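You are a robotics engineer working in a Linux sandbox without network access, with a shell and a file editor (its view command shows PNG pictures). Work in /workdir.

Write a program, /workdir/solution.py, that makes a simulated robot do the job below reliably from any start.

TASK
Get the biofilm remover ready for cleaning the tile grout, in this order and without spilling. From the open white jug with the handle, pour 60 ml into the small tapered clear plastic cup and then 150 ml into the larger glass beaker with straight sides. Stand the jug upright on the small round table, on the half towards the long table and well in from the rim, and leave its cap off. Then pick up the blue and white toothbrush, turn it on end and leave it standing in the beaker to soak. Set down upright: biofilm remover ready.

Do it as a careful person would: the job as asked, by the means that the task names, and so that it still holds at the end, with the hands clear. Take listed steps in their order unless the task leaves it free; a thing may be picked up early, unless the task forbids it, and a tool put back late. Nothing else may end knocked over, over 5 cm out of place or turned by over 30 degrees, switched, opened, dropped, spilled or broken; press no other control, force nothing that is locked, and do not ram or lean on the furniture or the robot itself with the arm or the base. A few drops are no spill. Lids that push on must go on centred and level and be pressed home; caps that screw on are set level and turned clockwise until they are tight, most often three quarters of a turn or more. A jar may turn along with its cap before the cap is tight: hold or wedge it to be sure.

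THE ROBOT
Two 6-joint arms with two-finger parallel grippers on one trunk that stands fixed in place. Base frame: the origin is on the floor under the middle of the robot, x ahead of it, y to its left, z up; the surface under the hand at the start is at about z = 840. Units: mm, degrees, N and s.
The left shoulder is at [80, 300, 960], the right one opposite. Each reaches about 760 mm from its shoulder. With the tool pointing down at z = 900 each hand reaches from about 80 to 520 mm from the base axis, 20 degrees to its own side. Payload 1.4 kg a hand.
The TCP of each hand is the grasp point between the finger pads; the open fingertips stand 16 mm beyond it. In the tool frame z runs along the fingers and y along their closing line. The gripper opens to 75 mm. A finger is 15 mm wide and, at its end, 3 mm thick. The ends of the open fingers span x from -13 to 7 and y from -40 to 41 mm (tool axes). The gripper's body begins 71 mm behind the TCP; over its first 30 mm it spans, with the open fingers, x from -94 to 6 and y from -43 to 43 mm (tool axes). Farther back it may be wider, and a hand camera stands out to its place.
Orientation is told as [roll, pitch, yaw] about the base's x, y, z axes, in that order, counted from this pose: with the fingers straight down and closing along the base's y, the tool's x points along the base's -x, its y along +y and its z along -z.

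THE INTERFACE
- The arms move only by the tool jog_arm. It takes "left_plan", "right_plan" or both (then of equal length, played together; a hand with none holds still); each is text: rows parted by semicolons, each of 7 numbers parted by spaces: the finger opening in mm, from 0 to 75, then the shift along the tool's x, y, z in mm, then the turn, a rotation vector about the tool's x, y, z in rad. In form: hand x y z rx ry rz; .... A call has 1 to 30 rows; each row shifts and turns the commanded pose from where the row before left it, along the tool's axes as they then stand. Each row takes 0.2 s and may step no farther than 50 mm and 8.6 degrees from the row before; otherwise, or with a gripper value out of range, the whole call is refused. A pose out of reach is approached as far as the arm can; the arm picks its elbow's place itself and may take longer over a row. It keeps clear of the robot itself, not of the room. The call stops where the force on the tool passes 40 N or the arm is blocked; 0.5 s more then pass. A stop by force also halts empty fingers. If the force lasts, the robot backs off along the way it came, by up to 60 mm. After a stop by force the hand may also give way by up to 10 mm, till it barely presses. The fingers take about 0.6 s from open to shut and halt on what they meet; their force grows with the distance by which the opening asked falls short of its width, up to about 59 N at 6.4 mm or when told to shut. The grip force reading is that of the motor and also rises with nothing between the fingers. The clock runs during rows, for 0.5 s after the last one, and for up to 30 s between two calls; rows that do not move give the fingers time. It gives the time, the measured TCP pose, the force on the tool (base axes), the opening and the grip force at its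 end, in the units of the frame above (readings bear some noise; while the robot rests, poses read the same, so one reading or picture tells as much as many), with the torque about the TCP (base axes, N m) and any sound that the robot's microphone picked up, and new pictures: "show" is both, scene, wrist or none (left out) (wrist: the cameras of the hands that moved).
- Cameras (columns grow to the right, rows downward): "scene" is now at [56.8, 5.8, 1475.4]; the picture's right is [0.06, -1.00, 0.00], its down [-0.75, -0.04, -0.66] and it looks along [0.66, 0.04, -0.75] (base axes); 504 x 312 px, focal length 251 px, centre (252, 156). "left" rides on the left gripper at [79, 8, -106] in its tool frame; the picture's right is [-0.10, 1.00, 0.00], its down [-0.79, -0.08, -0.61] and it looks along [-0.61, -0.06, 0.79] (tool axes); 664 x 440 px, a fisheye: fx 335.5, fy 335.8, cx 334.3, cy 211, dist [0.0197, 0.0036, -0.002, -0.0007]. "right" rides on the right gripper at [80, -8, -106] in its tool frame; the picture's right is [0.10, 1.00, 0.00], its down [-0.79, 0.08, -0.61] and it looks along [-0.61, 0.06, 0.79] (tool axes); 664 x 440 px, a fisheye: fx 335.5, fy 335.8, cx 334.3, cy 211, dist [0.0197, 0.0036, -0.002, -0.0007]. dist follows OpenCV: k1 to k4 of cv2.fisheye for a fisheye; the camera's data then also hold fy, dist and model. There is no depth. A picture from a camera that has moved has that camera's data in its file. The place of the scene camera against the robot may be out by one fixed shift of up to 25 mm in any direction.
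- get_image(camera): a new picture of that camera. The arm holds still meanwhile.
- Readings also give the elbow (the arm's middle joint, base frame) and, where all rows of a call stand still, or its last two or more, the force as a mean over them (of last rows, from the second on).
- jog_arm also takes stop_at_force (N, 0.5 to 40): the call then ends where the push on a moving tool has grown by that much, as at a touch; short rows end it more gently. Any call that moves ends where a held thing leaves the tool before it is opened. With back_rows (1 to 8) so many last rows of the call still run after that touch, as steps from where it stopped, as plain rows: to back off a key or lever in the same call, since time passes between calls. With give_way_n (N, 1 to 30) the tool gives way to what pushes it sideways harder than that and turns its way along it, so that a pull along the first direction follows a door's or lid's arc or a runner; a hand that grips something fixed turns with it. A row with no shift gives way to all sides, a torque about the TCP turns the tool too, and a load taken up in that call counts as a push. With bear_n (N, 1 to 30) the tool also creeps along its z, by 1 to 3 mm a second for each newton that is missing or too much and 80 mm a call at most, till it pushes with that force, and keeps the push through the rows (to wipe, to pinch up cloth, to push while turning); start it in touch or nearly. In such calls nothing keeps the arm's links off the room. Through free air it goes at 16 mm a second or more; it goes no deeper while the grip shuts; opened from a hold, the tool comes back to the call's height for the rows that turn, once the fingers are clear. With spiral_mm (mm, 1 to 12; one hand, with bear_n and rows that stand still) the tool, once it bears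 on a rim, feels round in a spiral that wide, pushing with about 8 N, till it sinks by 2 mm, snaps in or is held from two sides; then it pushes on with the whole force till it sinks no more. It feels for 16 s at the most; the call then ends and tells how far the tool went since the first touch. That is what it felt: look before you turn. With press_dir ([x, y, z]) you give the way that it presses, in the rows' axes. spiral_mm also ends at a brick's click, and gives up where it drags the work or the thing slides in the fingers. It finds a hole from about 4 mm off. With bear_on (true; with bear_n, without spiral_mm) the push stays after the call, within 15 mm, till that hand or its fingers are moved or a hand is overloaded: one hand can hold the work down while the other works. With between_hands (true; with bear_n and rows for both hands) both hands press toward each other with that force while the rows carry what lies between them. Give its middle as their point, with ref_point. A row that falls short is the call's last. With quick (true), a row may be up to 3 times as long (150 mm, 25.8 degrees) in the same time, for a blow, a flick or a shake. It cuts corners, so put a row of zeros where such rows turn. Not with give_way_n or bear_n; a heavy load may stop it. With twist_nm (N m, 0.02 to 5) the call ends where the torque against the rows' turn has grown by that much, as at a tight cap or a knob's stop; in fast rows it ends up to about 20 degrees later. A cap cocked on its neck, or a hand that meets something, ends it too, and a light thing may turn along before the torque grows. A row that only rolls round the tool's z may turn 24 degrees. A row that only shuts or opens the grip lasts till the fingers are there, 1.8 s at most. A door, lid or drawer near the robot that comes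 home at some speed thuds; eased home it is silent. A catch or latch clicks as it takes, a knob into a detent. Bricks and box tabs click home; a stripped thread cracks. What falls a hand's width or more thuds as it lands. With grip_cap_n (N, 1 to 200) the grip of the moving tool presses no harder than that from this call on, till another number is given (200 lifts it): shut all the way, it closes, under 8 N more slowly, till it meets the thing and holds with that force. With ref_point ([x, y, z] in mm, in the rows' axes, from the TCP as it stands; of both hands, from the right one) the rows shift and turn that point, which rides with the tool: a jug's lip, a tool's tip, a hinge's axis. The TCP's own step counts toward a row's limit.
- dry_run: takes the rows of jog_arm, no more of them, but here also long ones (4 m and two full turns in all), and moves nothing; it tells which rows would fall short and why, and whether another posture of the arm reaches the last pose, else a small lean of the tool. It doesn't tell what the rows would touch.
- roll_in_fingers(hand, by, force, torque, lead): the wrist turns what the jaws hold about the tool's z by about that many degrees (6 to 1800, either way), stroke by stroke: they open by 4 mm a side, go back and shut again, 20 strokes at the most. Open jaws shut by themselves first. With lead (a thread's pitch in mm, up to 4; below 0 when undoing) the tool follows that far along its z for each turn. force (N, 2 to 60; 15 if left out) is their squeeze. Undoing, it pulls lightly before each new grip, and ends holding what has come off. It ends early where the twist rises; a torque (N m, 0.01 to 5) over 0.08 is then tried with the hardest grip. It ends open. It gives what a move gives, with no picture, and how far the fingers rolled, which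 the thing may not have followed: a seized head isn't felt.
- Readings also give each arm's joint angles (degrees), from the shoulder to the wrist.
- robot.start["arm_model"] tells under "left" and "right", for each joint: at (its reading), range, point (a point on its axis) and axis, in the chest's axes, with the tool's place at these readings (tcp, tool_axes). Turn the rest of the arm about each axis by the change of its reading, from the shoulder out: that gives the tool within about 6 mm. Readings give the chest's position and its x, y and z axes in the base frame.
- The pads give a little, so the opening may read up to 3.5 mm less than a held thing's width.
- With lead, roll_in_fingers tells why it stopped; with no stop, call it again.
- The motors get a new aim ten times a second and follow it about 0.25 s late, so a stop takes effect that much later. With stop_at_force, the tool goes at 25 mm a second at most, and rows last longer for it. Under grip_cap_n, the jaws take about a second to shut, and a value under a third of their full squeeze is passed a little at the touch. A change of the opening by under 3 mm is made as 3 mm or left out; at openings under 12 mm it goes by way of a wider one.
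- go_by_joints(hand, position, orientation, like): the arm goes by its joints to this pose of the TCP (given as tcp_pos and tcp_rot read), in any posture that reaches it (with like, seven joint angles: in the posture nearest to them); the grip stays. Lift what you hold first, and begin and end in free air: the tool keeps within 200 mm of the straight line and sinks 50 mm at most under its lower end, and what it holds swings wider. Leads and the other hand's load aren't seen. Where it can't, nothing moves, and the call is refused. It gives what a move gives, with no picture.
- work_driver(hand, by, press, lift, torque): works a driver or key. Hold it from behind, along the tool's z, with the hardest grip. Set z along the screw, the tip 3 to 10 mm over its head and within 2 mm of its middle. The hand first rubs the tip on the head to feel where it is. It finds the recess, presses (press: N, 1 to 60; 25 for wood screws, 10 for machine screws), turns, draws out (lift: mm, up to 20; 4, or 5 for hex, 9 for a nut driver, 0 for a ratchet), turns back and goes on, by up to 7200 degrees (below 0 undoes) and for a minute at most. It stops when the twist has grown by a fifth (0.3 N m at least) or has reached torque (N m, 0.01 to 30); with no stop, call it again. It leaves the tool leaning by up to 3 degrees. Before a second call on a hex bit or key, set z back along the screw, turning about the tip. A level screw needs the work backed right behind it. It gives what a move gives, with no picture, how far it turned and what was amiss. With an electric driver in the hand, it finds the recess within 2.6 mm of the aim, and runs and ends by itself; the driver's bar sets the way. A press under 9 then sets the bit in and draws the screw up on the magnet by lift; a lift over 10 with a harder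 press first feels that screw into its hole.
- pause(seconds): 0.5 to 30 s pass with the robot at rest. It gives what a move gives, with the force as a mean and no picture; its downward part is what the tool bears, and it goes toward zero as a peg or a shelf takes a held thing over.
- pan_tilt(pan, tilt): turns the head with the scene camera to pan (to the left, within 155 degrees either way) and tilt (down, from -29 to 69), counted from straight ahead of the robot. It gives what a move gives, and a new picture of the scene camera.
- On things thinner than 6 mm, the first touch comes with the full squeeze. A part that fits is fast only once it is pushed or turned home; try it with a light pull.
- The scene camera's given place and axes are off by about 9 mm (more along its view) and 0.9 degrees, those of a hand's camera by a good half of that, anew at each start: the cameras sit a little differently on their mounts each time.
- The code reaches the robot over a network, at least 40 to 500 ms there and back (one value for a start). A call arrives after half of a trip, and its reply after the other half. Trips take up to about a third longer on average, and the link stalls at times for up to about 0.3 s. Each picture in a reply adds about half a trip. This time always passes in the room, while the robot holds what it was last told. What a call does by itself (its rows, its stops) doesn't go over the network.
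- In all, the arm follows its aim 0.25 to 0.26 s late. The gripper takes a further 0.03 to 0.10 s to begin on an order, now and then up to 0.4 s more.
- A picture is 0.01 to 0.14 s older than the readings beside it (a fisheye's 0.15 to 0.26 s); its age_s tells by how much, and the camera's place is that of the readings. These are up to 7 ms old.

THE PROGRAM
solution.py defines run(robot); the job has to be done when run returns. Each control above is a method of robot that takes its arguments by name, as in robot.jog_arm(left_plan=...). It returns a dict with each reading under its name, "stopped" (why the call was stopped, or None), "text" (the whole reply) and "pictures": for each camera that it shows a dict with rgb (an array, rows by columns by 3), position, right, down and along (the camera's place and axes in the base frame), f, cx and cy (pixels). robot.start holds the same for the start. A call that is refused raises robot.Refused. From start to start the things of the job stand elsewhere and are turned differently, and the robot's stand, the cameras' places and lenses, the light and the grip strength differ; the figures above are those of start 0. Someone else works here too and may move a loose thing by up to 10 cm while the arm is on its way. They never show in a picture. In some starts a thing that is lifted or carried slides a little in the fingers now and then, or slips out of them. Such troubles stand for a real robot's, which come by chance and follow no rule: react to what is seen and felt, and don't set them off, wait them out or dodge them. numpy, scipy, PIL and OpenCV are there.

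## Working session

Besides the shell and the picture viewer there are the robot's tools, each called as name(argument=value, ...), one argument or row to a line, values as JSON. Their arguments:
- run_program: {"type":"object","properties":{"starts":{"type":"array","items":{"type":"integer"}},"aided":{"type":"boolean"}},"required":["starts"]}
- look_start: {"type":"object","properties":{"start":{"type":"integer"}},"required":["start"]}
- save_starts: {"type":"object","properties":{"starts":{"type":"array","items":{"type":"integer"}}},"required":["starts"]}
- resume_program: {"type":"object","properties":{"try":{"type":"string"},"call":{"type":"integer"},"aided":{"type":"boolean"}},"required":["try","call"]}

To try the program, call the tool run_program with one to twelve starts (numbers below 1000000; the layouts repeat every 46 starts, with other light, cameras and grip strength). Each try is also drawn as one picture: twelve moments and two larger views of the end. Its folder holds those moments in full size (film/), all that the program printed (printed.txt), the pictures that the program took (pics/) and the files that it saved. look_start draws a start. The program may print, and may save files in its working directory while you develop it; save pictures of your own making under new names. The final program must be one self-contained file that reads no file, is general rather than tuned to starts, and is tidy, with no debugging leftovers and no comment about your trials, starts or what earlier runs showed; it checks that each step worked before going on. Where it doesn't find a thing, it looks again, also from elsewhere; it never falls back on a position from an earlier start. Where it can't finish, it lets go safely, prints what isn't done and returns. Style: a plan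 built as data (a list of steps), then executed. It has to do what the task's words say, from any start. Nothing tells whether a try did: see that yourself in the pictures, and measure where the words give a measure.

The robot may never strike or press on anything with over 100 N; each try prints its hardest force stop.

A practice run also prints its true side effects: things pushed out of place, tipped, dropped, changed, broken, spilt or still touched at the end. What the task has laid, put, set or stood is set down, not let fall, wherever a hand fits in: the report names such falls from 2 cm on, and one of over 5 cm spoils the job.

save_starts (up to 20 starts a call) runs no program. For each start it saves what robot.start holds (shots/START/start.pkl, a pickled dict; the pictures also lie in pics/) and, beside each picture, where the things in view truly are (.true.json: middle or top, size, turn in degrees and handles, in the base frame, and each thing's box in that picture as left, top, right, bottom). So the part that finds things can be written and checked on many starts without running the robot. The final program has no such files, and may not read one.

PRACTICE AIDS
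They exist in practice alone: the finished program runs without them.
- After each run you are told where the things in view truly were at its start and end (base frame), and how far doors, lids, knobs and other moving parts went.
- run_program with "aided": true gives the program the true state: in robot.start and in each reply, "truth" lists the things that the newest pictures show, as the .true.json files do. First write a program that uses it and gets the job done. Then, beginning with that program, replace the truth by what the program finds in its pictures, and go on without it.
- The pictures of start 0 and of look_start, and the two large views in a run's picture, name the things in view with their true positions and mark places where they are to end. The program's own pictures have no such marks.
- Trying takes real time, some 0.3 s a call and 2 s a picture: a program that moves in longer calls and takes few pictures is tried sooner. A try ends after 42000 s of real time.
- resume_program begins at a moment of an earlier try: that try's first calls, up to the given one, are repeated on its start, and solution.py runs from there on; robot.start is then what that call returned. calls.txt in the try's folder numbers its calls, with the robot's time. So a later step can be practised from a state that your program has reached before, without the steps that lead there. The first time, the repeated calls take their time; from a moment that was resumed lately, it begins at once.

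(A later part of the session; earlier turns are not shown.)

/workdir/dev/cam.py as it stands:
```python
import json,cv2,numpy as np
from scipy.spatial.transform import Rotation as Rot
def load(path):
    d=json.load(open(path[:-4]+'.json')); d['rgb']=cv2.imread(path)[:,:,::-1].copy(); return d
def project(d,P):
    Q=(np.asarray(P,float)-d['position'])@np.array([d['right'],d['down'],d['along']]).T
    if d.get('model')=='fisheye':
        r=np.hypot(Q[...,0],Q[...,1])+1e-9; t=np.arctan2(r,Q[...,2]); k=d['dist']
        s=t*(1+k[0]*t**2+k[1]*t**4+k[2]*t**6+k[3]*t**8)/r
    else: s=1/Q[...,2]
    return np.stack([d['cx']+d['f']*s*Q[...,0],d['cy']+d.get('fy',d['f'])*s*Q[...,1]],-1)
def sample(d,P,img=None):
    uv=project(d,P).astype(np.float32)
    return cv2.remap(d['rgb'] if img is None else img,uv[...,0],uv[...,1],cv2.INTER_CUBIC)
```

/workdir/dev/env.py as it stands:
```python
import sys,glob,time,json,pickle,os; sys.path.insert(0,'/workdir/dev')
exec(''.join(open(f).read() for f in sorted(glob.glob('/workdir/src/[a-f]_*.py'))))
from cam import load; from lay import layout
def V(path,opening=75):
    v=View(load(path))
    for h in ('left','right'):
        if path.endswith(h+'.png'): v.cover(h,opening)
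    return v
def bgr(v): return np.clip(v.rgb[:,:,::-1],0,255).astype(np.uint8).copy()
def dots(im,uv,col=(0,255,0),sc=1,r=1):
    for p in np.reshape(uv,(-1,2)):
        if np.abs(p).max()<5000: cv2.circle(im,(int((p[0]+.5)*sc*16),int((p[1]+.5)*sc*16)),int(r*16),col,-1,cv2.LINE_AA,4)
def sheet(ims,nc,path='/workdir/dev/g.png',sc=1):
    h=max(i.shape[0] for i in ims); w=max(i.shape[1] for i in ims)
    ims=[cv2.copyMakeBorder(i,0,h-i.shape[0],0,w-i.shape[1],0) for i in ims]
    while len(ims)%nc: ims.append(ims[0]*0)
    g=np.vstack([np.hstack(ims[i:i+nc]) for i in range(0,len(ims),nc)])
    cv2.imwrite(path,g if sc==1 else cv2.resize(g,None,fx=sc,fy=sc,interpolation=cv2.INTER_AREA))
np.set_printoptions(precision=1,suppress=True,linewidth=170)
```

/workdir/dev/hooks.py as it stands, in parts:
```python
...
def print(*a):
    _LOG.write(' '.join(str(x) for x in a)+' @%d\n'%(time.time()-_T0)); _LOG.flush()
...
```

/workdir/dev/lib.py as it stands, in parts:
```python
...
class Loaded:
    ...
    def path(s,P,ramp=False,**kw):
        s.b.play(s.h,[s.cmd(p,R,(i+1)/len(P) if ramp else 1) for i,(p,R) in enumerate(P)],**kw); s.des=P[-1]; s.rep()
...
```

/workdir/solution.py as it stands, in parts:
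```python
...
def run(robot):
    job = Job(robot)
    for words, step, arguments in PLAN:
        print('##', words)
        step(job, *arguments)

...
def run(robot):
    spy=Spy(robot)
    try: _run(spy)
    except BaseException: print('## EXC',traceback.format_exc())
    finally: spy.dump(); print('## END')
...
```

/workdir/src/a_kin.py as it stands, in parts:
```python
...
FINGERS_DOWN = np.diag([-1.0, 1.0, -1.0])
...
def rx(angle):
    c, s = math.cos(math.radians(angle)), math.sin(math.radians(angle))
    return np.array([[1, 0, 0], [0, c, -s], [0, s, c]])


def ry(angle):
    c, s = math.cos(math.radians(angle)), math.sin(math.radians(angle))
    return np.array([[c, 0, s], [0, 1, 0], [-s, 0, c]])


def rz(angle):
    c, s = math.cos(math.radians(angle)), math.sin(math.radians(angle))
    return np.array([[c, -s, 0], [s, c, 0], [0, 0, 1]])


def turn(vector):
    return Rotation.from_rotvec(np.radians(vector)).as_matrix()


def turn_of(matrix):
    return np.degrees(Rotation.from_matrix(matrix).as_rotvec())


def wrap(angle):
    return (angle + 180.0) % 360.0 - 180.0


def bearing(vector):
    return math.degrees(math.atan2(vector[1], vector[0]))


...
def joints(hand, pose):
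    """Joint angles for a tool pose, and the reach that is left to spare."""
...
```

```bash
cd /workdir; for s in 0 5 8 33; do echo "=== $s"; cut -c1-210 runs/022_start$s/log.txt | tail -n +12 | grep -v '^    \|^  File' | tail -32; done
```

```text
=== 0
 21 t=35.6 jog_arm right twist_jug/grip/play [601.7, -99.0, 1027.2] w 57.7 F [1.0, 0.2, -0.3]  @68
 22 t=36.8 jog_arm right twist_jug/follow/play [564.3, -73.3, 1036.8] w 57.7 F [-5.0, -6.5, -5.9]  @71
 23 t=40.8 jog_arm right travel/follow/play [488.4, -230.4, 1020.3] w 74.8 F [-2.2, 0.3, -0.9]  @76
 24 get_image {'camera': 'right'} see_jug/look_at/look/picture @78
## refind jug moved [-3.6  3.6 -6.6] 3 tilt 0 err [array([ 0.1, -2.1, -1. ]), array([-0.6, -1.4, -1.9])] [-5.8  0.1 -6.7] @78
 25 t=43.2 jog_arm right travel/follow/play [525.6, -246.3, 960.5] w 74.8 F [-4.7, 2.1, -0.1]  @81
 26 t=44.1 jog_arm right grasp_jug/follow/play [538.8, -220.5, 948.5] w 74.8 F [-2.1, -1.5, 1.4]  @82
 27 t=44.9 jog_arm right grasp_jug/settle/play [538.4, -221.1, 943.3] w 74.8 F [-0.3, -1.2, 2.1]  @83
 28 get_image {'camera': 'right'} take_jug/grasp_jug/close_look/picture @85
## refind jug moved [0. 0. 0.] 0 tilt 0 err [array([ 0.1, -2.1, -1. ]), array([-0.6, -1.4, -1.9])] [-5.8  0.1 -6.7] @85
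 29 t=45.8 jog_arm right shift/follow/play [541.4, -210.1, 941.1] w 74.8 F [-2.1, -0.9, 1.3]  @86
 30 t=46.6 jog_arm right grasp_jug/settle/play [541.6, -210.1, 938.6] w 74.8 F [-4.4, -0.1, 0.5]  @87
 31 t=47.3 jog_arm right grasp_jug/settle/play [545.0, -210.7, 942.2] w 74.8 F [-2.6, -0.2, -0.8]  @88
 32 t=48.9 jog_arm right shift/follow/play [577.4, -142.3, 943.1] w 74.8 F [-5.8, -0.4, 1.0]  @90
 33 t=50.3 jog_arm right grasp_jug/grip/play [579.3, -142.7, 943.8] w 61.0 F [-3.2, -1.4, 1.0]  @93
 34 get_image {'camera': 'right'} take_jug/grasp_jug/see_load/picture @94
## grip true-ish [-15.   -2.2 111. ] [ 0.2 -0.3  0.8] @94
 35 t=51.2 go_by_joints right _move2/move/jump [577.0, -143.6, 982.7] w 61.0 F [-1.0, 0.9, -13.2]  @97
 36 get_image {'camera': 'right'} _run_code/take_jug/see_load/picture @98
## grip true-ish [-15.6  -3.3 111.7] [ 0.2 -0.9  1. ] @98
## pour 60 ml into the cup @98
 37 t=55.3 jog_arm left travel/follow/play [712.9, 92.8, 945.2] w 75.0 F [7.3, -1.0, 1.5]  @107
 38 get_image {'camera': 'left'} _run_code/pour/look/picture @108
## refind cup moved [0. 0. 0.] 0 tilt 0 err [array([-0.7, -0.4, -0.7]), array([-0.6, -1.4, -1.9])] [-5.8  0.1 -6.7] @109
 39 t=56.4 go_by_joints right _move2/move/jump [577.9, -143.4, 987.3] w 61.0 F [-1.9, 0.3, -10.3]  @111
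 40 t=57.4 go_by_joints right _move2/move/jump [609.2, -134.7, 1001.5] w 61.0 F [11.9, 0.5, -8.3]  @113
 41 t=58.4 go_by_joints right _move2/move/jump [618.2, -122.2, 994.6] w 61.0 F [-12.8, -5.1, -11.0]  @116
 42 t=59.7 go_by_joints right _move2/move/jump [641.3, -102.3, 1066.8] w 0.0 F [-2.3, -0.7, -0.6] STOPPED stopped (right hand): the held thing left the tool; the commanded pose is now the measured one @140
## EXC Traceback (most recent call last):
<run_path>.Dropped
 @140
## END @140
=== 5
 11 t=19.1 jog_arm left travel/follow/play [302.7, 380.5, 1027.8] w 74.9 F [5.0, 0.0, 2.9]  @29
## pick up the jug @29
 12 t=24.8 jog_arm right travel/follow/play [463.3, -221.2, 1024.1] w 74.9 F [2.8, 0.7, 2.8]  @38
 13 get_image {'camera': 'right'} see_jug/look_at/look/picture @40
## refind jug moved [0. 0. 0.] 0 tilt 0 err [array([-0.8,  1.6, -0.1]), array([ 1.1, -0.9, -4.6])] [-2.9  0.  -3.3] @40
 14 t=27.5 jog_arm right travel/follow/play [472.2, -223.8, 958.5] w 74.9 F [6.1, 1.3, 0.1]  @44
 15 t=28.7 jog_arm right grasp_jug/follow/play [492.0, -210.7, 943.0] w 74.9 F [-6.2, -1.7, 1.0]  @45
 16 t=29.7 jog_arm right grasp_jug/settle/play [498.6, -208.7, 948.9] w 74.9 F [-4.0, -2.1, -1.3]  @47
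 17 t=30.7 jog_arm right grasp_jug/settle/play [498.3, -207.9, 949.0] w 74.9 F [0.0, 0.0, 1.9]  @48
 18 get_image {'camera': 'right'} take_jug/grasp_jug/close_look/picture @50
## refind jug moved [0. 0. 0.] 0 tilt 0 err [array([-0.8,  1.6, -0.1]), array([ 1.1, -0.9, -4.6])] [-2.9  0.  -3.3] @50
 19 t=32.2 jog_arm right shift/follow/play [504.4, -202.5, 942.3] w 74.9 F [-6.6, -1.6, 1.4]  @51
 20 t=33.2 jog_arm right grasp_jug/settle/play [509.1, -201.8, 948.7] w 74.9 F [-3.4, -0.3, 0.1]  @53
 21 t=34.2 jog_arm right grasp_jug/settle/play [509.2, -202.2, 947.7] w 74.9 F [-2.8, -0.7, 3.0]  @54
 22 t=36.0 jog_arm right shift/follow/play [572.3, -164.8, 948.0] w 74.9 F [-5.3, -1.3, 1.1]  @57
 23 t=37.6 jog_arm right grasp_jug/grip/play [572.5, -164.5, 947.6] w 61.0 F [-4.9, -1.0, 0.3]  @60
 24 get_image {'camera': 'right'} take_jug/grasp_jug/see_load/picture @61
## grip true-ish [-16.7   0.4 111.1] [-0.4 -0.8  0.3] @61
 25 t=39.2 go_by_joints right _move2/move/jump [583.6, -162.1, 1030.9] w 61.2 F [1.8, 0.5, -5.2]  @68
 26 get_image {'camera': 'right'} _run_code/take_jug/see_load/picture @77
## grip true-ish [  2.8  -7.  194.2] [-2.3 -6.4 -0.8] @77
## pour 60 ml into the cup @77
 27 t=41.5 jog_arm left travel/follow/play [307.3, 379.4, 1026.7] w 74.9 F [0.2, 1.2, -0.7] STOPPED stopped in row 1 (right hand): the held thing left the tool; the commanded pose is now the measured one @80
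## EXC Traceback (most recent call last):
<run_path>.Trouble: the left arm met something on its way
 @80
## END @80
=== 8
## refind jug moved [0. 0. 0.] 0 tilt 0 err [array([ 2.5, -1.5,  1. ]), array([ 3.7,  3.1, -4.6])] [ 1.3 -0.1  1.3] @114
 42 t=63.0 jog_arm right shift/follow/play [542.8, -186.9, 953.1] w 75.1 F [-4.6, -1.8, 0.5]  @115
 43 t=63.8 jog_arm right grasp_jug/settle/play [543.1, -186.4, 953.6] w 75.1 F [-0.8, -0.5, 0.1]  @117
 44 t=64.6 jog_arm right grasp_jug/settle/play [542.3, -184.5, 952.2] w 75.1 F [-2.8, -1.5, 2.2]  @118
 45 t=66.3 jog_arm right shift/follow/play [606.1, -221.3, 952.3] w 75.1 F [-7.6, -0.2, 1.7]  @121
 46 t=67.8 jog_arm right grasp_jug/grip/play [606.1, -228.5, 953.9] w 64.8 F [-4.6, -1.3, 1.5]  @125
 47 get_image {'camera': 'right'} take_jug/grasp_jug/see_load/picture @127
## grip true-ish [-18.4  -2.7 111.1] [-1.6 -2.1 -7.1] @127
 48 t=68.9 go_by_joints right _move2/move/jump [609.6, -220.8, 995.4] w 64.8 F [2.3, 0.1, -13.4]  @129
 49 get_image {'camera': 'right'} _run_code/take_jug/see_load/picture @131
## grip true-ish [-19.4  -1.  115.4] [-1.5 -2.5 -7.6] @131
## pour 60 ml into the cup @131
 50 t=73.5 jog_arm left travel/follow/play [646.7, 166.9, 943.3] w 75.1 F [-8.6, 1.0, -0.2]  @141
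 51 get_image {'camera': 'left'} _run_code/pour/look/picture @143
## refind cup moved [0. 0. 0.] 0 tilt 0 err [array([ 2.5, -1.5,  1. ]), array([ 3.7,  3.1, -4.6])] [ 1.3 -0.1  1.3] @143
 52 t=74.7 go_by_joints right _move2/move/jump [609.8, -219.3, 1066.6] w 64.8 F [3.5, -0.1, -10.6]  @146
 53 t=75.7 go_by_joints right _move2/move/jump [636.8, -144.6, 1087.5] w 64.8 F [-12.1, -5.3, -12.0]  @148
 54 t=76.7 go_by_joints right _move2/move/jump [660.6, -84.9, 1077.7] w 64.8 F [-7.7, -3.5, -10.9]  @151
 55 t=77.8 go_by_joints right _move2/move/jump [686.0, -29.8, 1072.7] w 64.8 F [-17.7, -7.0, -15.1]  @153
 56 get_image {'camera': 'right'} pour/align/look/picture @163
## align lip true-goal [  9.4 -17.8 -43.5] true-est [-11.8 -49.1 -44.9] [-25.3  -1.6 -24.4] side -70.0 hd 5 @164
 57 t=79.8 go_by_joints right _move2/move/jump [682.6, -45.6, 1030.2] w 61.3 F [-8.0, -5.4, -12.2]  @187
 58 get_image {'camera': 'right'} pour/align/look/picture @189
## align lip true-goal [-19.6 -29.9 -17. ] true-est [-19.6 -27.3 -11.6] [-30.2   2.8 -22.7] side -70 hd 5 @189
 59 get_image {'camera': 'left'} _run_module_as_main/_run_code/pour/picture @191
 60 t=81.1 go_by_joints right _move2/move/jump [684.2, -43.3, 1047.7] w 61.3 F [-16.3, -10.1, -12.6]  @194
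 61 t=82.2 go_by_joints right _move2/move/jump [684.1, -42.7, 1066.8] w 61.3 F [-14.5, -8.6, -13.3]  @196
 62 t=83.7 go_by_joints right _move2/move/jump [635.4, -88.7, 1056.8] w 61.3 F [14.1, 7.3, -8.2]  @200
## EXC Traceback (most recent call last):
Refused: it found no way there; nothing moved
 @201
## END @201
=== 33
 17 t=28.6 jog_arm right shift/follow/play [618.3, -93.7, 1026.3] w 51.9 F [-7.0, -2.2, -2.0]  @49
 18 t=30.3 jog_arm right twist_jug/grip/play [621.1, -90.3, 1030.4] w 34.2 F [-5.8, -0.7, -0.8]  @52
 19 t=33.1 jog_arm right shift/follow/play [646.1, -95.4, 1032.3] w 34.2 F [-9.1, -2.8, 1.1]  @61
 20 t=34.0 jog_arm right twist_jug/follow/play [645.9, -94.4, 1033.5] w 34.2 F [-4.2, -0.4, 0.7]  @62
 21 t=35.5 jog_arm right twist_jug/grip/play [645.4, -94.4, 1031.2] w 58.2 F [3.9, 1.7, 0.9]  @65
 22 t=36.8 jog_arm right twist_jug/follow/play [603.8, -104.0, 1047.2] w 58.2 F [3.8, 0.3, 0.8]  @67
 23 t=39.6 jog_arm right travel/follow/play [520.8, -214.0, 1022.9] w 75.0 F [-2.3, 0.3, -1.9]  @71
 24 get_image {'camera': 'right'} see_jug/look_at/look/picture @72
## refind jug moved [ 0.7 -8.4  0. ] -3 tilt 0 err [array([0.4, 1.1, 0.7]), array([-0.9,  1.2,  0.6])] [-3.3 -0.  -3.6] @73
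 25 t=42.7 jog_arm right travel/follow/play [532.8, -222.0, 966.0] w 75.0 F [4.2, -0.9, 1.6]  @77
 26 t=43.8 jog_arm right grasp_jug/follow/play [547.2, -202.2, 945.3] w 75.0 F [-4.9, -0.2, 1.3]  @78
 27 t=44.6 jog_arm right grasp_jug/settle/play [551.6, -201.5, 947.3] w 75.0 F [-3.5, -0.5, 1.0]  @79
 28 get_image {'camera': 'right'} take_jug/grasp_jug/close_look/picture @80
## refind jug moved [0. 0. 0.] 0 tilt 0 err [array([0.4, 1.1, 0.7]), array([-0.9,  1.2,  0.6])] [-3.3 -0.  -3.6] @81
 29 t=45.8 jog_arm right shift/follow/play [558.2, -190.7, 945.3] w 75.0 F [-5.0, -0.7, 0.0]  @82
 30 t=47.5 jog_arm right shift/follow/play [612.0, -136.2, 948.9] w 75.0 F [-6.8, -0.9, 1.0]  @84
 31 t=49.0 jog_arm right grasp_jug/grip/play [611.0, -134.1, 949.1] w 61.2 F [-5.6, -0.8, 0.5]  @88
 32 get_image {'camera': 'right'} take_jug/grasp_jug/see_load/picture @89
## grip true-ish [-15.5   4.8 112.9] [ 0.4 -0.6 -0.2] @89
 33 t=50.2 go_by_joints right _move2/move/jump [612.6, -137.2, 986.5] w 61.2 F [0.4, 0.0, -13.0]  @92
 34 get_image {'camera': 'right'} _run_code/take_jug/see_load/picture @93
## grip true-ish [-15.5   4.  117.2] [-0.  -1.2 -0.2] @93
## pour 60 ml into the cup @93
 35 t=54.5 jog_arm left travel/follow/play [582.6, 213.3, 946.0] w 75.0 F [-1.9, 0.7, 0.9]  @103
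 36 get_image {'camera': 'left'} _run_code/pour/look/picture @105
## refind cup moved [0. 0. 0.] 0 tilt 0 err [array([-10.9,   3.2,  -7.6]), array([-0.9,  1.2,  0.6])] [-3.3 -0.  -3.6] @105
 37 t=56.0 go_by_joints right _move2/move/jump [611.9, -137.2, 1075.6] w 61.2 F [-0.7, 0.1, -13.3]  @108
 38 t=57.1 go_by_joints right _move2/move/jump [625.6, -36.1, 1080.8] w 61.2 F [-10.8, -2.8, -11.3]  @110
## EXC Traceback (most recent call last):
Refused: it found no way there; nothing moved
 @111
## END @111
```

```bash
cd /workdir; for s in 0 8 33; do echo "=== $s"; grep -A1 'go_by_joints' runs/022_start$s/log.txt | grep -v '^--' | cut -c1-170; grep -B14 'Refused' runs/022_start$s/log.txt | grep -v '\^\^' | head -20; done
```

```text
=== 0
 35 t=51.2 go_by_joints right _move2/move/jump [577.0, -143.6, 982.7] w 61.0 F [-1.0, 0.9, -13.2]  @97
      load err [-2.4 -1.1 -5.1] [ 0.1  0.6 -0. ] dq [-0.2  0.3  0.5 -0.2 -0.2  0.1] borne 1.0 @97
 39 t=56.4 go_by_joints right _move2/move/jump [577.9, -143.4, 987.3] w 61.0 F [-1.9, 0.3, -10.3]  @111
      load err [-0.9  1.7  4. ] [0.3 0.  0. ] dq [ 0.1 -0.4 -0.  -0.  -0.1  0.5] borne 1.0 @111
 40 t=57.4 go_by_joints right _move2/move/jump [609.2, -134.7, 1001.5] w 61.0 F [11.9, 0.5, -8.3]  @113
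      load err [ 7.9  0.7 10.1] [-0.4 -2.2  0. ] dq [ 0.2 -0.2 -0.5 -1.   0.4 -0.8] borne 1.0 @113
 41 t=58.4 go_by_joints right _move2/move/jump [618.2, -122.2, 994.6] w 61.0 F [-12.8, -5.1, -11.0]  @116
      load err [-3.  -1.4  0.1] [-0.4  0.3  0.1] dq [ 0.  -0.5  0.4  0.5  0.  -0.2] borne 1.0 @116
 42 t=59.7 go_by_joints right _move2/move/jump [641.3, -102.3, 1066.8] w 0.0 F [-2.3, -0.7, -0.6] STOPPED stopped (right hand): the held thing left the tool; the commande
      load err [23.2 -2.5 71.3] [ 4.  -9.9 -1.1] dq [-0.9 -4.8 -1.6 -5.3  0.9 -1.7] borne 1.0 @140
=== 8
 48 t=68.9 go_by_joints right _move2/move/jump [609.6, -220.8, 995.4] w 64.8 F [2.3, 0.1, -13.4]  @129
      load err [ 3.2  3.  -0.9] [ 0.7 -0.9  0.4] dq [-0.   0.3  0.6 -1.7 -0.5  0.4] borne 1.0 @129
 52 t=74.7 go_by_joints right _move2/move/jump [609.8, -219.3, 1066.6] w 64.8 F [3.5, -0.1, -10.6]  @146
      load err [ 4.1  1.9 10.9] [ 0.6 -1.4 -0. ] dq [ 0.  -0.4 -0.7 -0.3  0.   0.1] borne 1.0 @146
 53 t=75.7 go_by_joints right _move2/move/jump [636.8, -144.6, 1087.5] w 64.8 F [-12.1, -5.3, -12.0]  @148
      load err [2.  7.9 9.4] [ 1.2 -1.4  0.8] dq [ 0.3 -0.5  0.1 -1.  -0.6  0.5] borne 1.0 @148
 54 t=76.7 go_by_joints right _move2/move/jump [660.6, -84.9, 1077.7] w 64.8 F [-7.7, -3.5, -10.9]  @151
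      load err [-2.   0.9 -3.2] [ 0.3  0.6 -0.2] dq [0.1 0.  0.2 0.4 0.1 0.6] borne 1.0 @151
 55 t=77.8 go_by_joints right _move2/move/jump [686.0, -29.8, 1072.7] w 64.8 F [-17.7, -7.0, -15.1]  @153
      load err [ 1.6 -1.7 -3.3] [ 0.1  0.  -0.5] dq [-0.1 -0.2  1.1 -0.9  0.3  0.2] borne 1.0 @153
 57 t=79.8 go_by_joints right _move2/move/jump [682.6, -45.6, 1030.2] w 61.3 F [-8.0, -5.4, -12.2]  @187
      load err [-1.7 -3.6 -5.1] [-0.7  1.1 -0.3] dq [-0.1  0.3 -0.4  1.4  0.1  0. ] borne 1.0 @187
 60 t=81.1 go_by_joints right _move2/move/jump [684.2, -43.3, 1047.7] w 61.3 F [-16.3, -10.1, -12.6]  @194
      load err [ 1.8 -0.4  8.3] [ 0.2 -1.  -0.1] dq [-0.  -0.4 -0.3 -0.5  0.2 -0.4] borne 1.0 @194
 61 t=82.2 go_by_joints right _move2/move/jump [684.1, -42.7, 1066.8] w 61.3 F [-14.5, -8.6, -13.3]  @196
      load err [ 2.3  0.7 14.5] [ 0.7 -1.7 -0.1] dq [ 0.  -0.6 -0.6 -0.8  0.2 -0.3] borne 1.0 @196
 62 t=83.7 go_by_joints right _move2/move/jump [635.4, -88.7, 1056.8] w 61.3 F [14.1, 7.3, -8.2]  @200
      load err [  0.5   1.1 -10.9] [-1.2  1.4  0.2] dq [ 0.1  1.4 -1.1  1.2 -0.1 -0.4] borne 1.0 @200
    reply = self.note(self.robot.go_by_joints(hand=self.hand, position=command[0].tolist(),
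                      ~~~~~~~~~~~~~~~~~~~~~~~^^^^^^^^^^^^^^^^^^^^^^^^^^^^^^^^^^^^^^^^^^^^^^
  File "solution.py", line 1108, in move
    arrived = self.arm.jump(chain('right', command)[0])
  File "solution.py", line 1072, in jump
    reply = self.note(self.robot.go_by_joints(hand=self.hand, position=command[0].tolist(),
                                              orientation=angles.tolist()))
  File "solution.py", line 1447, in call
    r=f(**k); s.eat(r); s.last=r
Refused: it found no way there; nothing moved
=== 33
 33 t=50.2 go_by_joints right _move2/move/jump [612.6, -137.2, 986.5] w 61.2 F [0.4, 0.0, -13.0]  @92
      load err [ 2.2 -1.4 -4.5] [-0.2 -0.5 -0.2] dq [-0.   0.5  0.6 -1.4  0.3 -0.3] borne 1.0 @92
 37 t=56.0 go_by_joints right _move2/move/jump [611.9, -137.2, 1075.6] w 61.2 F [-0.7, 0.1, -13.3]  @108
      load err [ 4.7 -0.4 15. ] [ 0.3 -2.1 -0.3] dq [-0.1 -1.  -0.4 -0.9  0.2  0.1] borne 1.0 @108
 38 t=57.1 go_by_joints right _move2/move/jump [625.6, -36.1, 1080.8] w 61.2 F [-10.8, -2.8, -11.3]  @110
      load err [-8.3 12.   3.6] [0.7 0.4 1.2] dq [ 1.  -0.4 -0.   0.4 -0.4  0.8] borne 1.0 @110
    reply = self.note(self.robot.go_by_joints(hand=self.hand, position=command[0].tolist(),
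                      ~~~~~~~~~~~~~~~~~~~~~~~^^^^^^^^^^^^^^^^^^^^^^^^^^^^^^^^^^^^^^^^^^^^^^
  File "solution.py", line 1108, in move
    arrived = self.arm.jump(chain('right', command)[0])
  File "solution.py", line 1072, in jump
    reply = self.note(self.robot.go_by_joints(hand=self.hand, position=command[0].tolist(),
                                              orientation=angles.tolist()))
  File "solution.py", line 1447, in call
    r=f(**k); s.eat(r); s.last=r
Refused: it found no way there; nothing moved
```

View /workdir/runs/022_start8/film.png

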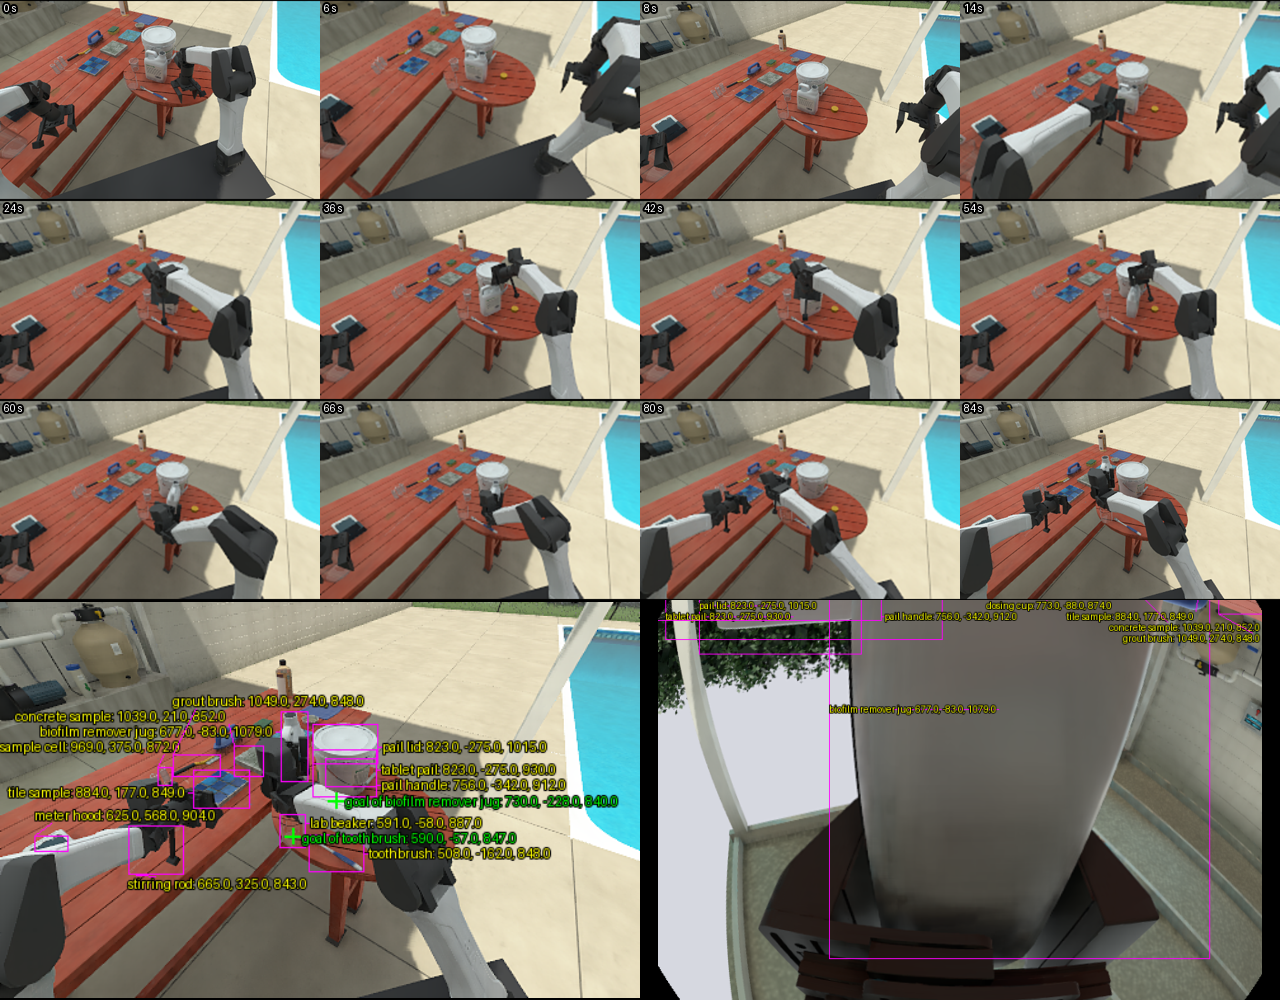

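```bash
cd /workdir; cat > dev/rec.py <<'E'
exec(open('/workdir/dev/env.py').read())
TRUE=dict(jug='biofilm remover jug',beaker='lab beaker',cup='dosing cup',brush='toothbrush',cap='jug cap')
def REC(d): return pickle.load(open(f'/workdir/runs/{d}/rec.pkl','rb'))
def rpy(r): return rz(r[2])@ry(r[1])@rx(r[0])@FINGERS_DOWN
def readpose(r,h): return np.array(r[h+'_tcp_pos']),rpy(r[h+'_tcp_rot'])
def tr(r,n):
    for t in r.get('truth') or []:
        if t['name']==TRUE.get(n,n): return t
def true_jug(t,R0):
    c=np.array(t['centre']); hv=np.array(t['handles'][0])-c
    def res(w):
        R=turn(w)@R0
        return np.r_[R@[-28.5,0,84]-hv,1.5*wrap(bearing(-R[:,0])-t['yaw']),1.5*(math.degrees(math.acos(min(1,R[2,2])))-t['tilt'])]
    R=turn(least_squares(res,np.zeros(3)+1e-2).x)@R0
    return c-R@[0,0,98],R
E
cat > dev/t.py <<'E'
exec(open('/workdir/dev/rec.py').read())
for d in sys.argv[1:]:
  print(d); last=None
  for r in REC(d):
    if 'time_s' in r: last=r
    if r['call']=='go_by_joints':
        c=(np.array(r['args']['position']),rpy(r['args']['orientation'])); print(r['n'],'cmd q',*joints('right',c),'read',r['right_joint angles'])
    if r['call']=='get_image':
        print(r['n'],r['args']['camera'],r['stack'][-3:],[(n,tr(r,n)['centre'],tr(r,n)['yaw'],tr(r,n)['tilt']) for n in('jug','beaker','brush') if tr(r,n)],'err',turn_of(r['error']['right'][1]))
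E
python3 dev/t.py 022_start8 022_start33 | cut -c1-290
```

```text
022_start8
6 scene ['_run_code', 'survey', 'first_look'] [('jug', [643.0, -199.0, 938.0], 50.0, 0), ('beaker', [621.0, -39.0, 887.0], 135.0, 0), ('brush', [524.0, -145.0, 848.0], 40.0, 0)] err [0. 0. 0.]
8 left ['survey', 'look', 'picture'] [('jug', [643.0, -199.0, 938.0], 50.0, 0), ('beaker', [621.0, -39.0, 887.0], 135.0, 0), ('brush', [524.0, -145.0, 848.0], 40.0, 0)] err [0. 0. 0.]
10 left ['survey', 'look', 'picture'] [('jug', [643.0, -199.0, 938.0], 50.0, 0), ('beaker', [621.0, -39.0, 887.0], 135.0, 0), ('brush', [524.0, -145.0, 848.0], 40.0, 0)] err [0. 0. 0.]
13 right ['look_at', 'look', 'picture'] [('jug', [643.0, -199.0, 938.0], 50.0, 0), ('beaker', [621.0, -39.0, 887.0], 135.0, 0), ('brush', [524.0, -145.0, 848.0], 40.0, 0)] err [0. 0. 0.]
16 right ['twist_jug', 'close_look', 'picture'] [('jug', [643.0, -199.0, 938.0], 50.0, 0), ('beaker', [621.0, -39.0, 887.0], 135.0, 0), ('brush', [524.0, -145.0, 848.0], 40.0, 0)] err [ 4.1  2.9 -4.9]
26 right ['look_at', 'look', 'picture'] [('jug', [619.0, -214.0, 938.0], 110.0, 0), ('beaker', [621.0, -39.0, 887.0], 135.0, 0), ('brush', [524.0, -145.0, 848.0], 40.0, 0)] err [ 4.1  2.9 -4.9]
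28 right ['twist_jug', 'close_look', 'picture'] [('jug', [619.0, -214.0, 938.0], 110.0, 0), ('beaker', [621.0, -39.0, 887.0], 135.0, 0), ('brush', [524.0, -145.0, 848.0], 40.0, 0)] err [ 4.   3.5 -4.7]
37 right ['look_at', 'look', 'picture'] [('jug', [623.0, -230.0, 938.0], 152.0, 0), ('beaker', [621.0, -39.0, 887.0], 135.0, 0), ('brush', [524.0, -145.0, 848.0], 40.0, 0)] err [ 4.   3.5 -4.7]
41 right ['grasp_jug', 'close_look', 'picture'] [('jug', [623.0, -230.0, 938.0], 152.0, 0), ('beaker', [621.0, -39.0, 887.0], 135.0, 0), ('brush', [524.0, -145.0, 848.0], 40.0, 0)] err [ 3.7  3.1 -4.6]
47 right ['grasp_jug', 'see_load', 'picture'] [('jug', [625.0, -233.0, 939.0], 158.0, 1), ('beaker', [621.0, -39.0, 887.0], 135.0, 0), ('brush', [524.0, -145.0, 848.0], 40.0, 0)] err [ 3.7  3.1 -4.6]
48 cmd q [ 19.2  20.6 103.  -37.6  43.5  15.2] 148.59967756763177 read [18.9, 25.1, 0.0, 106.6, -29.3, 132.1, 14.8]
49 right ['take_jug', 'see_load', 'picture'] [('jug', [629.0, -226.0, 976.0], 160.0, 3), ('beaker', [621.0, -39.0, 887.0], 135.0, 0), ('brush', [524.0, -145.0, 848.0], 40.0, 0)] err [ 3.7  3.1 -4.6]
51 left ['pour', 'look', 'picture'] [('jug', [629.0, -226.0, 977.0], 160.0, 3), ('beaker', [621.0, -39.0, 887.0], 135.0, 0), ('brush', [524.0, -145.0, 848.0], 40.0, 0)] err [ 3.7  3.1 -4.6]
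52 cmd q [ 19.2  15.6  94.4 -23.3  43.5  16.2] 122.63442317007048 read [18.9, 19.6, 0.0, 97.4, -14.8, 131.9, 15.8]
53 cmd q [ 21.2  22.1  79.9 -12.4  31.2  29.5] 83.66660511322908 read [21.2, 24.6, 0.0, 83.4, -3.8, 119.6, 28.6]
54 cmd q [21.6 30.6 65.8 -5.  17.5 40.8] 52.185115903759936 read [21.6, 33.6, 0.0, 69.4, 4.8, 106.9, 39.4]
55 cmd q [20.9 43.2 45.3  3.4  1.8 51. ] 19.433958842321545 read [21.2, 46.2, 0.0, 50.1, 11.8, 92.5, 48.8]
56 right ['align', 'look', 'picture'] [('jug', [702.0, -34.0, 1027.0], -167.0, 47), ('beaker', [621.0, -39.0, 887.0], 135.0, 0), ('brush', [524.0, -145.0, 848.0], 40.0, 0)] err [ 3.7  3.1 -4.6]
57 cmd q [31.6 53.1 35.5  8.7 50.2 33.6] 9.27913600117057 read [31.4, 56.5, 0.0, 39.1, 16.9, 137.7, 33.5]
58 right ['align', 'look', 'picture'] [('jug', [698.0, -57.0, 1003.0], 158.0, 16), ('beaker', [591.0, -58.0, 887.0], 131.0, 0), ('brush', [508.0, -162.0, 848.0], 39.0, 0)] err [-25.6  24.9  13.1]
59 left ['_run_code', 'pour', 'picture'] [('jug', [698.0, -57.0, 1003.0], 158.0, 16), ('beaker', [591.0, -58.0, 887.0], 131.0, 0), ('brush', [508.0, -162.0, 848.0], 39.0, 0)] err [-25.6  24.9  13.1]
60 cmd q [31.7 53.2 33.9  8.6 50.  33.7] 7.936726241285498 read [31.5, 56.2, 0.0, 37.2, 16.6, 137.7, 33.2]
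61 cmd q [31.7 55.  27.8 13.7 49.7 33.7] 3.838963933891023 read [31.5, 57.7, 0.0, 30.6, 20.9, 137.7, 33.2]
62 cmd q [ 31.9  30.3  83.2 -40.1  48.8   0.8] 91.72174706416035 read [31.8, 35.6, 0.0, 84.5, -29.3, 138.3, 1.3]
022_start33
6 scene ['_run_code', 'survey', 'first_look'] [('jug', [619.0, -135.0, 938.0], -88.0, 0), ('beaker', [621.0, 32.0, 887.0], 135.0, 0), ('brush', [516.0, -49.0, 848.0], -135.0, 0)] err [0. 0. 0.]
8 left ['survey', 'look', 'picture'] [('jug', [619.0, -135.0, 938.0], -88.0, 0), ('beaker', [621.0, 32.0, 887.0], 135.0, 0), ('brush', [516.0, -49.0, 848.0], -135.0, 0)] err [0. 0. 0.]
10 left ['survey', 'look', 'picture'] [('jug', [619.0, -135.0, 938.0], -88.0, 0), ('beaker', [621.0, 32.0, 887.0], 135.0, 0), ('brush', [516.0, -49.0, 848.0], -135.0, 0)] err [0. 0. 0.]
13 right ['look_at', 'look', 'picture'] [('jug', [619.0, -135.0, 938.0], -88.0, 0), ('beaker', [621.0, 32.0, 887.0], 135.0, 0), ('brush', [516.0, -49.0, 848.0], -135.0, 0)] err [0. 0. 0.]
16 right ['twist_jug', 'close_look', 'picture'] [('jug', [619.0, -135.0, 938.0], -88.0, 0), ('beaker', [621.0, 32.0, 887.0], 135.0, 0), ('brush', [516.0, -49.0, 848.0], -135.0, 0)] err [-0.7  1.1  0.7]
24 right ['look_at', 'look', 'picture'] [('jug', [620.0, -127.0, 938.0], -133.0, 0), ('beaker', [621.0, 32.0, 887.0], 135.0, 0), ('brush', [516.0, -49.0, 848.0], -135.0, 0)] err [-0.7  1.1  0.7]
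28 right ['grasp_jug', 'close_look', 'picture'] [('jug', [620.0, -127.0, 938.0], -133.0, 0), ('beaker', [621.0, 32.0, 887.0], 135.0, 0), ('brush', [516.0, -49.0, 848.0], -135.0, 0)] err [-0.9  1.2  0.6]
32 right ['grasp_jug', 'see_load', 'picture'] [('jug', [623.0, -128.0, 938.0], -132.0, 0), ('beaker', [621.0, 32.0, 887.0], 135.0, 0), ('brush', [516.0, -49.0, 848.0], -135.0, 0)] err [-0.9  1.2  0.6]
33 cmd q [  6.7  24.3  96.4 -33.  -39.4 -10.5] 128.4366649068304 read [6.8, 29.1, 0.0, 100.2, -24.6, 52.0, -10.5]
34 right ['take_jug', 'see_load', 'picture'] [('jug', [624.0, -131.0, 971.0], -133.0, 1), ('beaker', [621.0, 32.0, 887.0], 135.0, 0), ('brush', [516.0, -49.0, 848.0], -135.0, 0)] err [-0.9  1.2  0.6]
36 left ['pour', 'look', 'picture'] [('jug', [625.0, -131.0, 972.0], -133.0, 1), ('beaker', [621.0, 32.0, 887.0], 135.0, 0), ('brush', [516.0, -49.0, 848.0], -135.0, 0)] err [-0.9  1.2  0.6]
37 cmd q [  6.7  19.4  85.9 -17.2 -39.6  -9.4] 98.85825944900006 read [6.7, 23.1, 0.0, 89.2, -9.3, 51.9, -9.6]
38 cmd q [ 20.2  28.   70.6  -9.3 -10.8  20.2] 62.14422035514201 read [20.9, 30.6, 0.0, 74.2, 0.4, 79.6, 19.0]
```

```bash
cd /workdir; cat dev/cam.py | head -30; cat > dev/replay.py <<'E'
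"""replay.py RUNDIR [solution]: feeds the recorded replies to the program"""
import sys,pickle,os,importlib.util,glob,json,numpy as np
sys.path.insert(0,'/workdir/dev'); from cam import load
class Refused(Exception): pass
class Replay:
    Refused=Refused
    def __init__(s,d):
        s.d='/workdir/runs/'+d; s.rec=pickle.load(open(s.d+'/rec.pkl','rb')); s.i=0
        if os.path.exists(s.d+'/start.pkl'): s.start=pickle.load(open(s.d+'/start.pkl','rb'))
        else: s.start=pickle.load(open('/workdir/shots/%s/start.pkl'%d.split('start')[1],'rb'))
    def __getattr__(s,name):
        def call(**k):
            if s.i>=len(s.rec): print('BEYOND',name,k); raise SystemExit
            r=dict(s.rec[s.i]); s.i+=1
            if r['call']!=name: print('DIVERGED at',s.i,name,r['call']); raise SystemExit
            if r.get('refused'): raise Refused(r['refused'])
            r['pictures']={os.path.basename(p)[:-4].split('_')[1]:load(p) for p in glob.glob(s.d+'/pics/%03d_*.png'%(r['n']+1))}
            return r
        return call
if __name__=='__main__':
    R=Replay(sys.argv[1]); path=os.path.abspath(sys.argv[2]) if len(sys.argv)>2 else R.d+'/solution.py'
    os.makedirs('/tmp/replay',exist_ok=True); os.chdir('/tmp/replay')
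    sp=importlib.util.spec_from_file_location('sol',path); m=importlib.util.module_from_spec(sp); sp.loader.exec_module(m); m.run(R)
E
python3 dev/replay.py 022_start33; python3 dev/replay.py 022_start8; ls runs/022_start33/pics | head -50 | tr '\n' ' '; tail -3 runs/022_start33/calls.txt
```

```text
import json,cv2,numpy as np
from scipy.spatial.transform import Rotation as Rot
def load(path):
    d=json.load(open(path[:-4]+'.json')); d['rgb']=cv2.imread(path)[:,:,::-1].copy(); return d
def project(d,P):
    Q=(np.asarray(P,float)-d['position'])@np.array([d['right'],d['down'],d['along']]).T
    if d.get('model')=='fisheye':
        r=np.hypot(Q[...,0],Q[...,1])+1e-9; t=np.arctan2(r,Q[...,2]); k=d['dist']
        s=t*(1+k[0]*t**2+k[1]*t**4+k[2]*t**6+k[3]*t**8)/r
    else: s=1/Q[...,2]
    return np.stack([d['cx']+d['f']*s*Q[...,0],d['cy']+d.get('fy',d['f'])*s*Q[...,1]],-1)
def sample(d,P,img=None):
    uv=project(d,P).astype(np.float32)
    return cv2.remap(d['rgb'] if img is None else img,uv[...,0],uv[...,1],cv2.INTER_CUBIC)
000_left.json 000_left.png 000_right.json 000_right.png 000_scene.json 000_scene.png 006_scene.json 006_scene.png 007_scene.json 007_scene.png 009_left.json 009_left.png 012_left.json 012_left.png 016_right.json 016_right.png 019_right.json 019_right.png 030_right.json 030_right.png 034_right.json 034_right.png 039_right.json 039_right.png 042_right.json 042_right.png 044_left.json 044_left.png 36 54.7 s get_image
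37 56.0 s go_by_joints
38 57.1 s go_by_joints
```

```bash
cd /workdir; cat >> dev/cam.py <<'E'
import glob,pickle
def with_pics(d):
    """recorded calls, each with 'pic' (path) where it took a picture"""
    rec=pickle.load(open(d+'/rec.pkl','rb')); pics=[p for p in sorted(glob.glob(d+'/pics/*.png')) if not p.split('/')[-1].startswith('000')]
    pics.sort(key=lambda p:int(p.split('/')[-1].split('_')[0])); k=0
    for r in rec:
        if r['call'] in('get_image','pan_tilt') and k<len(pics): r['pic']=pics[k]; k+=1
    return rec
E
python3 - <<'E'
p='dev/replay.py'; s=open(p).read()
s=s.replace("from cam import load","from cam import load,with_pics").replace("s.rec=pickle.load(open(s.d+'/rec.pkl','rb'))","s.rec=with_pics(s.d)")
s=s.replace("for p in glob.glob(s.d+'/pics/%03d_*.png'%(r['n']+1))}","for p in ([r['pic']] if 'pic' in r else [])}")
open(p,'w').write(s)
p='dev/rec.py'; s=open(p).read()
s=s.replace("def REC(d): return pickle.load(open(f'/workdir/runs/{d}/rec.pkl','rb'))","from cam import with_pics\ndef REC(d): return with_pics(f'/workdir/runs/{d}')")
open(p,'w').write(s)
E
python3 dev/replay.py 022_start33; python3 dev/replay.py 022_start8
```

```text
BEYOND go_by_joints {'hand': 'right', 'position': [684.9679843706584, 41.654898429897635, 1188.0065834691952], 'orientation': [91.54831646656518, -40.49309398689417, -75.44983336099426]}
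BEYOND go_by_joints {'hand': 'right', 'position': [571.4414061353524, -150.97224651013582, 1154.2450179720604], 'orientation': [-173.35529303240762, -61.20573394043269, 158.61275502000538]}
```

```bash
cd /workdir; cat > dev/t.py <<'E'
exec(open('/workdir/dev/rec.py').read())
for p,o in (([684.9679843706584, 41.654898429897635, 1188.0065834691952],[91.54831646656518, -40.49309398689417, -75.44983336099426]),([571.4414061353524, -150.97224651013582, 1154.2450179720604],[-173.35529303240762, -61.20573394043269, 158.61275502000538])):
    print(joints('right',(np.array(p),rpy(o))))
s=pickle.load(open('shots/0/start.pkl','rb'))
for j in s['arm_model']['right']['joints'] if isinstance(s['arm_model']['right'],dict) and 'joints' in s['arm_model']['right'] else s['arm_model']['right'].items(): print(j)
for d in ('022_start12','022_start31'):
  for r in REC(d):
    if r['call']=='go_by_joints':
        c=(np.array(r['args']['position']),rpy(r['args']['orientation'])); print(r['n'],'cmd q',*joints('right',c),r['time_s'])
E
python3 dev/t.py
```

```text
(array([29.2, 55.5, 24.4,  8.9, 13.7, 49.2]), 2.2038025598784543)
(array([ 28.7,  23.5, 112.1, -82.1,  36.4, -27.3]), 178.60154196956586)
('at', [-0.25, 26.77, 0.0, 93.3, 59.91, 89.66, -0.38])
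('range', [[-148.0, 173.0], [-88.0, 118.0], [0.0, 0.0], [2.0, 175.0], [-88.0, 88.0], [2.0, 178.0], [-118.0, 118.0]])
('point', [[60.0, -300.0, -40.9], [80.0, -300.1, 0.0], [80.0, -300.1, 0.0], [198.9, -300.6, 235.7], [441.0, -301.7, 164.9], [480.5, -301.9, 90.9], [441.0, -301.5, 55.6]])
('axis', [[0.0, 0.0, 1.0], [0.0044, 1.0, 0.0], [0.0, 0.0, 0.0], [0.0044, 1.0, 0.0], [0.0044, 1.0, 0.0], [-1.0, 0.0044, -0.0004], [0.0005, 0.0059, -1.0]])
('slides', [False, False, False, False, False, False, False])
('tcp', [397.1, -300.8, -75.4])
('tool_axes', [[-1.0, -0.0022, -0.0005], [-0.0022, 1.0, 0.0059], [0.0005, 0.0059, -1.0]])
23 cmd q [ 12.9   6.3 121.3 -41.4 -22.1  -3.7] 210.79039607329048 31.9
27 cmd q [ 12.9   8.2 122.5 -41.5 -22.   -5.4] 215.17484010090305 37.6
28 cmd q [ 20.5  13.2 114.9 -41.5   7.6 -13.8] 188.20511313317235 38.7
29 cmd q [ 27.1  24.2 100.8 -34.3  35.8 -21.4] 141.69118785670844 39.7
30 cmd q [ 31.1  41.9  74.7 -14.8  61.6 -26.3] 71.26856840524215 40.8
32 cmd q [ 31.   41.7  74.8 -16.1  61.6 -26.5] 71.3959078664692 41.9
35 cmd q [ 30.9  39.8  74.1 -13.5  62.  -25.8] 69.83578631091382 43.2
36 cmd q [ 30.9  41.8  75.7 -15.7  61.8 -25.7] 73.50541627226505 44.0
37 cmd q [ 28.6  19.5 102.8 -29.4  44.   -9. ] 148.07615985973712 45.1
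38 cmd q [ 25.7   4.3 124.5 -40.7  25.7   8.2] 222.7896826869055 46.2
41 cmd q [ 25.6   4.1 124.4 -40.8  26.1   6.8] 222.4200723603986 50.6
42 cmd q [ 32.7  11.8 103.8 -24.7  34.1 -14.3] 151.1239179245125 51.6
43 cmd q [ 37.8  25.4  91.1 -25.4  40.3 -36.2] 113.14876265463732 52.6
45 cmd q [ 37.8  29.7  97.9 -36.2  40.1 -36.1] 132.85633207531174 53.8
48 cmd q [ 37.7  27.4  96.  -34.2  39.9 -36.1] 127.33279395684383 54.9
49 cmd q [ 37.7  23.2  90.5 -25.5  39.7 -36.1] 111.50096318789008 55.8
50 cmd q [ 35.4   7.2 108.9 -26.4  26.9 -15.5] 167.90253835728453 56.8
51 cmd q [ 33.1  -2.2 132.  -43.2  13.2   4.5] 251.15874944757599 57.9
53 cmd q [ 33.1  -2.4 131.8 -43.5  13.7   3.2] 250.3975141299673 63.7
54 cmd q [ 34.8   9.3 118.7 -35.7  36.2   9.8] 201.70348766434785 64.7
55 cmd q [ 33.6  23.4  97.  -20.3  56.1  19.7] 130.25367227664026 65.7
56 cmd q [30.7 46.5 54.8 18.7 74.2 39.2] 32.75059136117744 67.0
58 cmd q [30.8 47.  59.  13.9 74.1 39.5] 39.589174882754264 68.0
59 cmd q [30.8 47.6 62.1 10.2 74.  39.1] 45.28140877113327 68.9
60 cmd q [30.8 49.1 65.   8.5 73.9 39.9] 50.63127589754225 69.7
61 cmd q [30.9 49.1 64.3 10.5 71.5 39. ] 49.3636680672696 70.5
62 cmd q [30.9 50.8 65.1 13.8 68.9 39. ] 50.843038424086274 71.3
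63 cmd q [30.9 49.7 64.4 11.2 71.5 37.3] 49.632047050479855 72.2
34 cmd q [ 30.8   9.9 114.9 -30.7  47.4  12.7] 188.3361704525558 62.1
38 cmd q [ 30.8   9.5 114.5 -29.2  47.7  11.9] 186.67139065932543 68.2
39 cmd q [ 29.2  16.6 108.3 -33.4  42.6 -14.4] 165.9490535230952 69.4
40 cmd q [ 27.9  27.  103.4 -43.5  36.6 -40.3] 149.82948791242143 70.6
42 cmd q [ 27.9  24.9 102.9 -41.4  37.4 -39.6] 148.2763947014305 72.4
45 cmd q [ 28.   24.1 102.4 -40.5  36.7 -39.4] 146.90078391849335 74.5
46 cmd q [ 28.   26.7 104.  -43.3  36.6 -39.8] 151.72229496665904 75.6
47 cmd q [ 26.4   8.2 119.6 -40.1  25.7 -18. ] 204.6586582734211 76.8
48 cmd q [ 24.4  -5.9 135.  -43.1  13.7   2.4] 262.7949158854473 78.1
51 cmd q [ 24.4  -5.9 134.9 -41.3  14.3   0.5] 262.43460310863713 84.3
52 cmd q [ 39.   13.  107.2 -23.9  48.3 -12.5] 162.01892287162798 85.6
53 cmd q [ 46.3  41.7  66.4   6.3  76.  -18.2] 53.430250390396225 87.2
55 cmd q [ 46.3  42.7  65.1   8.3  76.4 -15.5] 50.885846960552385 88.9
58 cmd q [ 46.3  40.8  64.    9.   76.4 -15.2] 48.81347337234422 91.2
59 cmd q [ 46.3  40.6  62.8  10.1  76.6 -15.1] 46.473500602824174 92.2
60 cmd q [ 44.8  15.7  99.1 -15.   57.6  -5. ] 136.53915377373374 93.7
61 cmd q [ 42.   -0.7 126.7 -34.7  36.4   9.7] 231.03714944659413 95.1
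63 cmd q [ 42.   -0.8 126.7 -34.7  36.9   8.7] 230.88336816800523 101.0
64 cmd q [ 35.    4.9 108.3 -21.3  37.3   8.6] 165.87483822133663 102.2
65 cmd q [ 29.6  14.8  96.4 -17.4  38.8   9.6] 128.29221609993715 103.4
66 cmd q [ 24.9  26.1  79.3 -11.7  41.2  11.1] 82.12400488547985 104.7
68 cmd q [ 25.   30.3  90.6 -26.3  41.8  11.1] 111.65825501433943 106.4
69 cmd q [ 25.1  31.3  92.4 -30.4  41.7  11.1] 116.63889790210385 107.4
70 cmd q [ 25.1  33.6  94.4 -33.8  41.7  11.1] 122.65558390212476 108.5
71 cmd q [ 24.9  33.9  94.7 -28.   40.4  11. ] 123.31699636338396 109.6
72 cmd q [ 24.9  35.4  95.8 -22.5  39.5  11. ] 126.50572061355774 110.7
73 cmd q [ 25.   35.6  95.7 -24.4  39.8  10.7] 126.47630618475864 111.7
```

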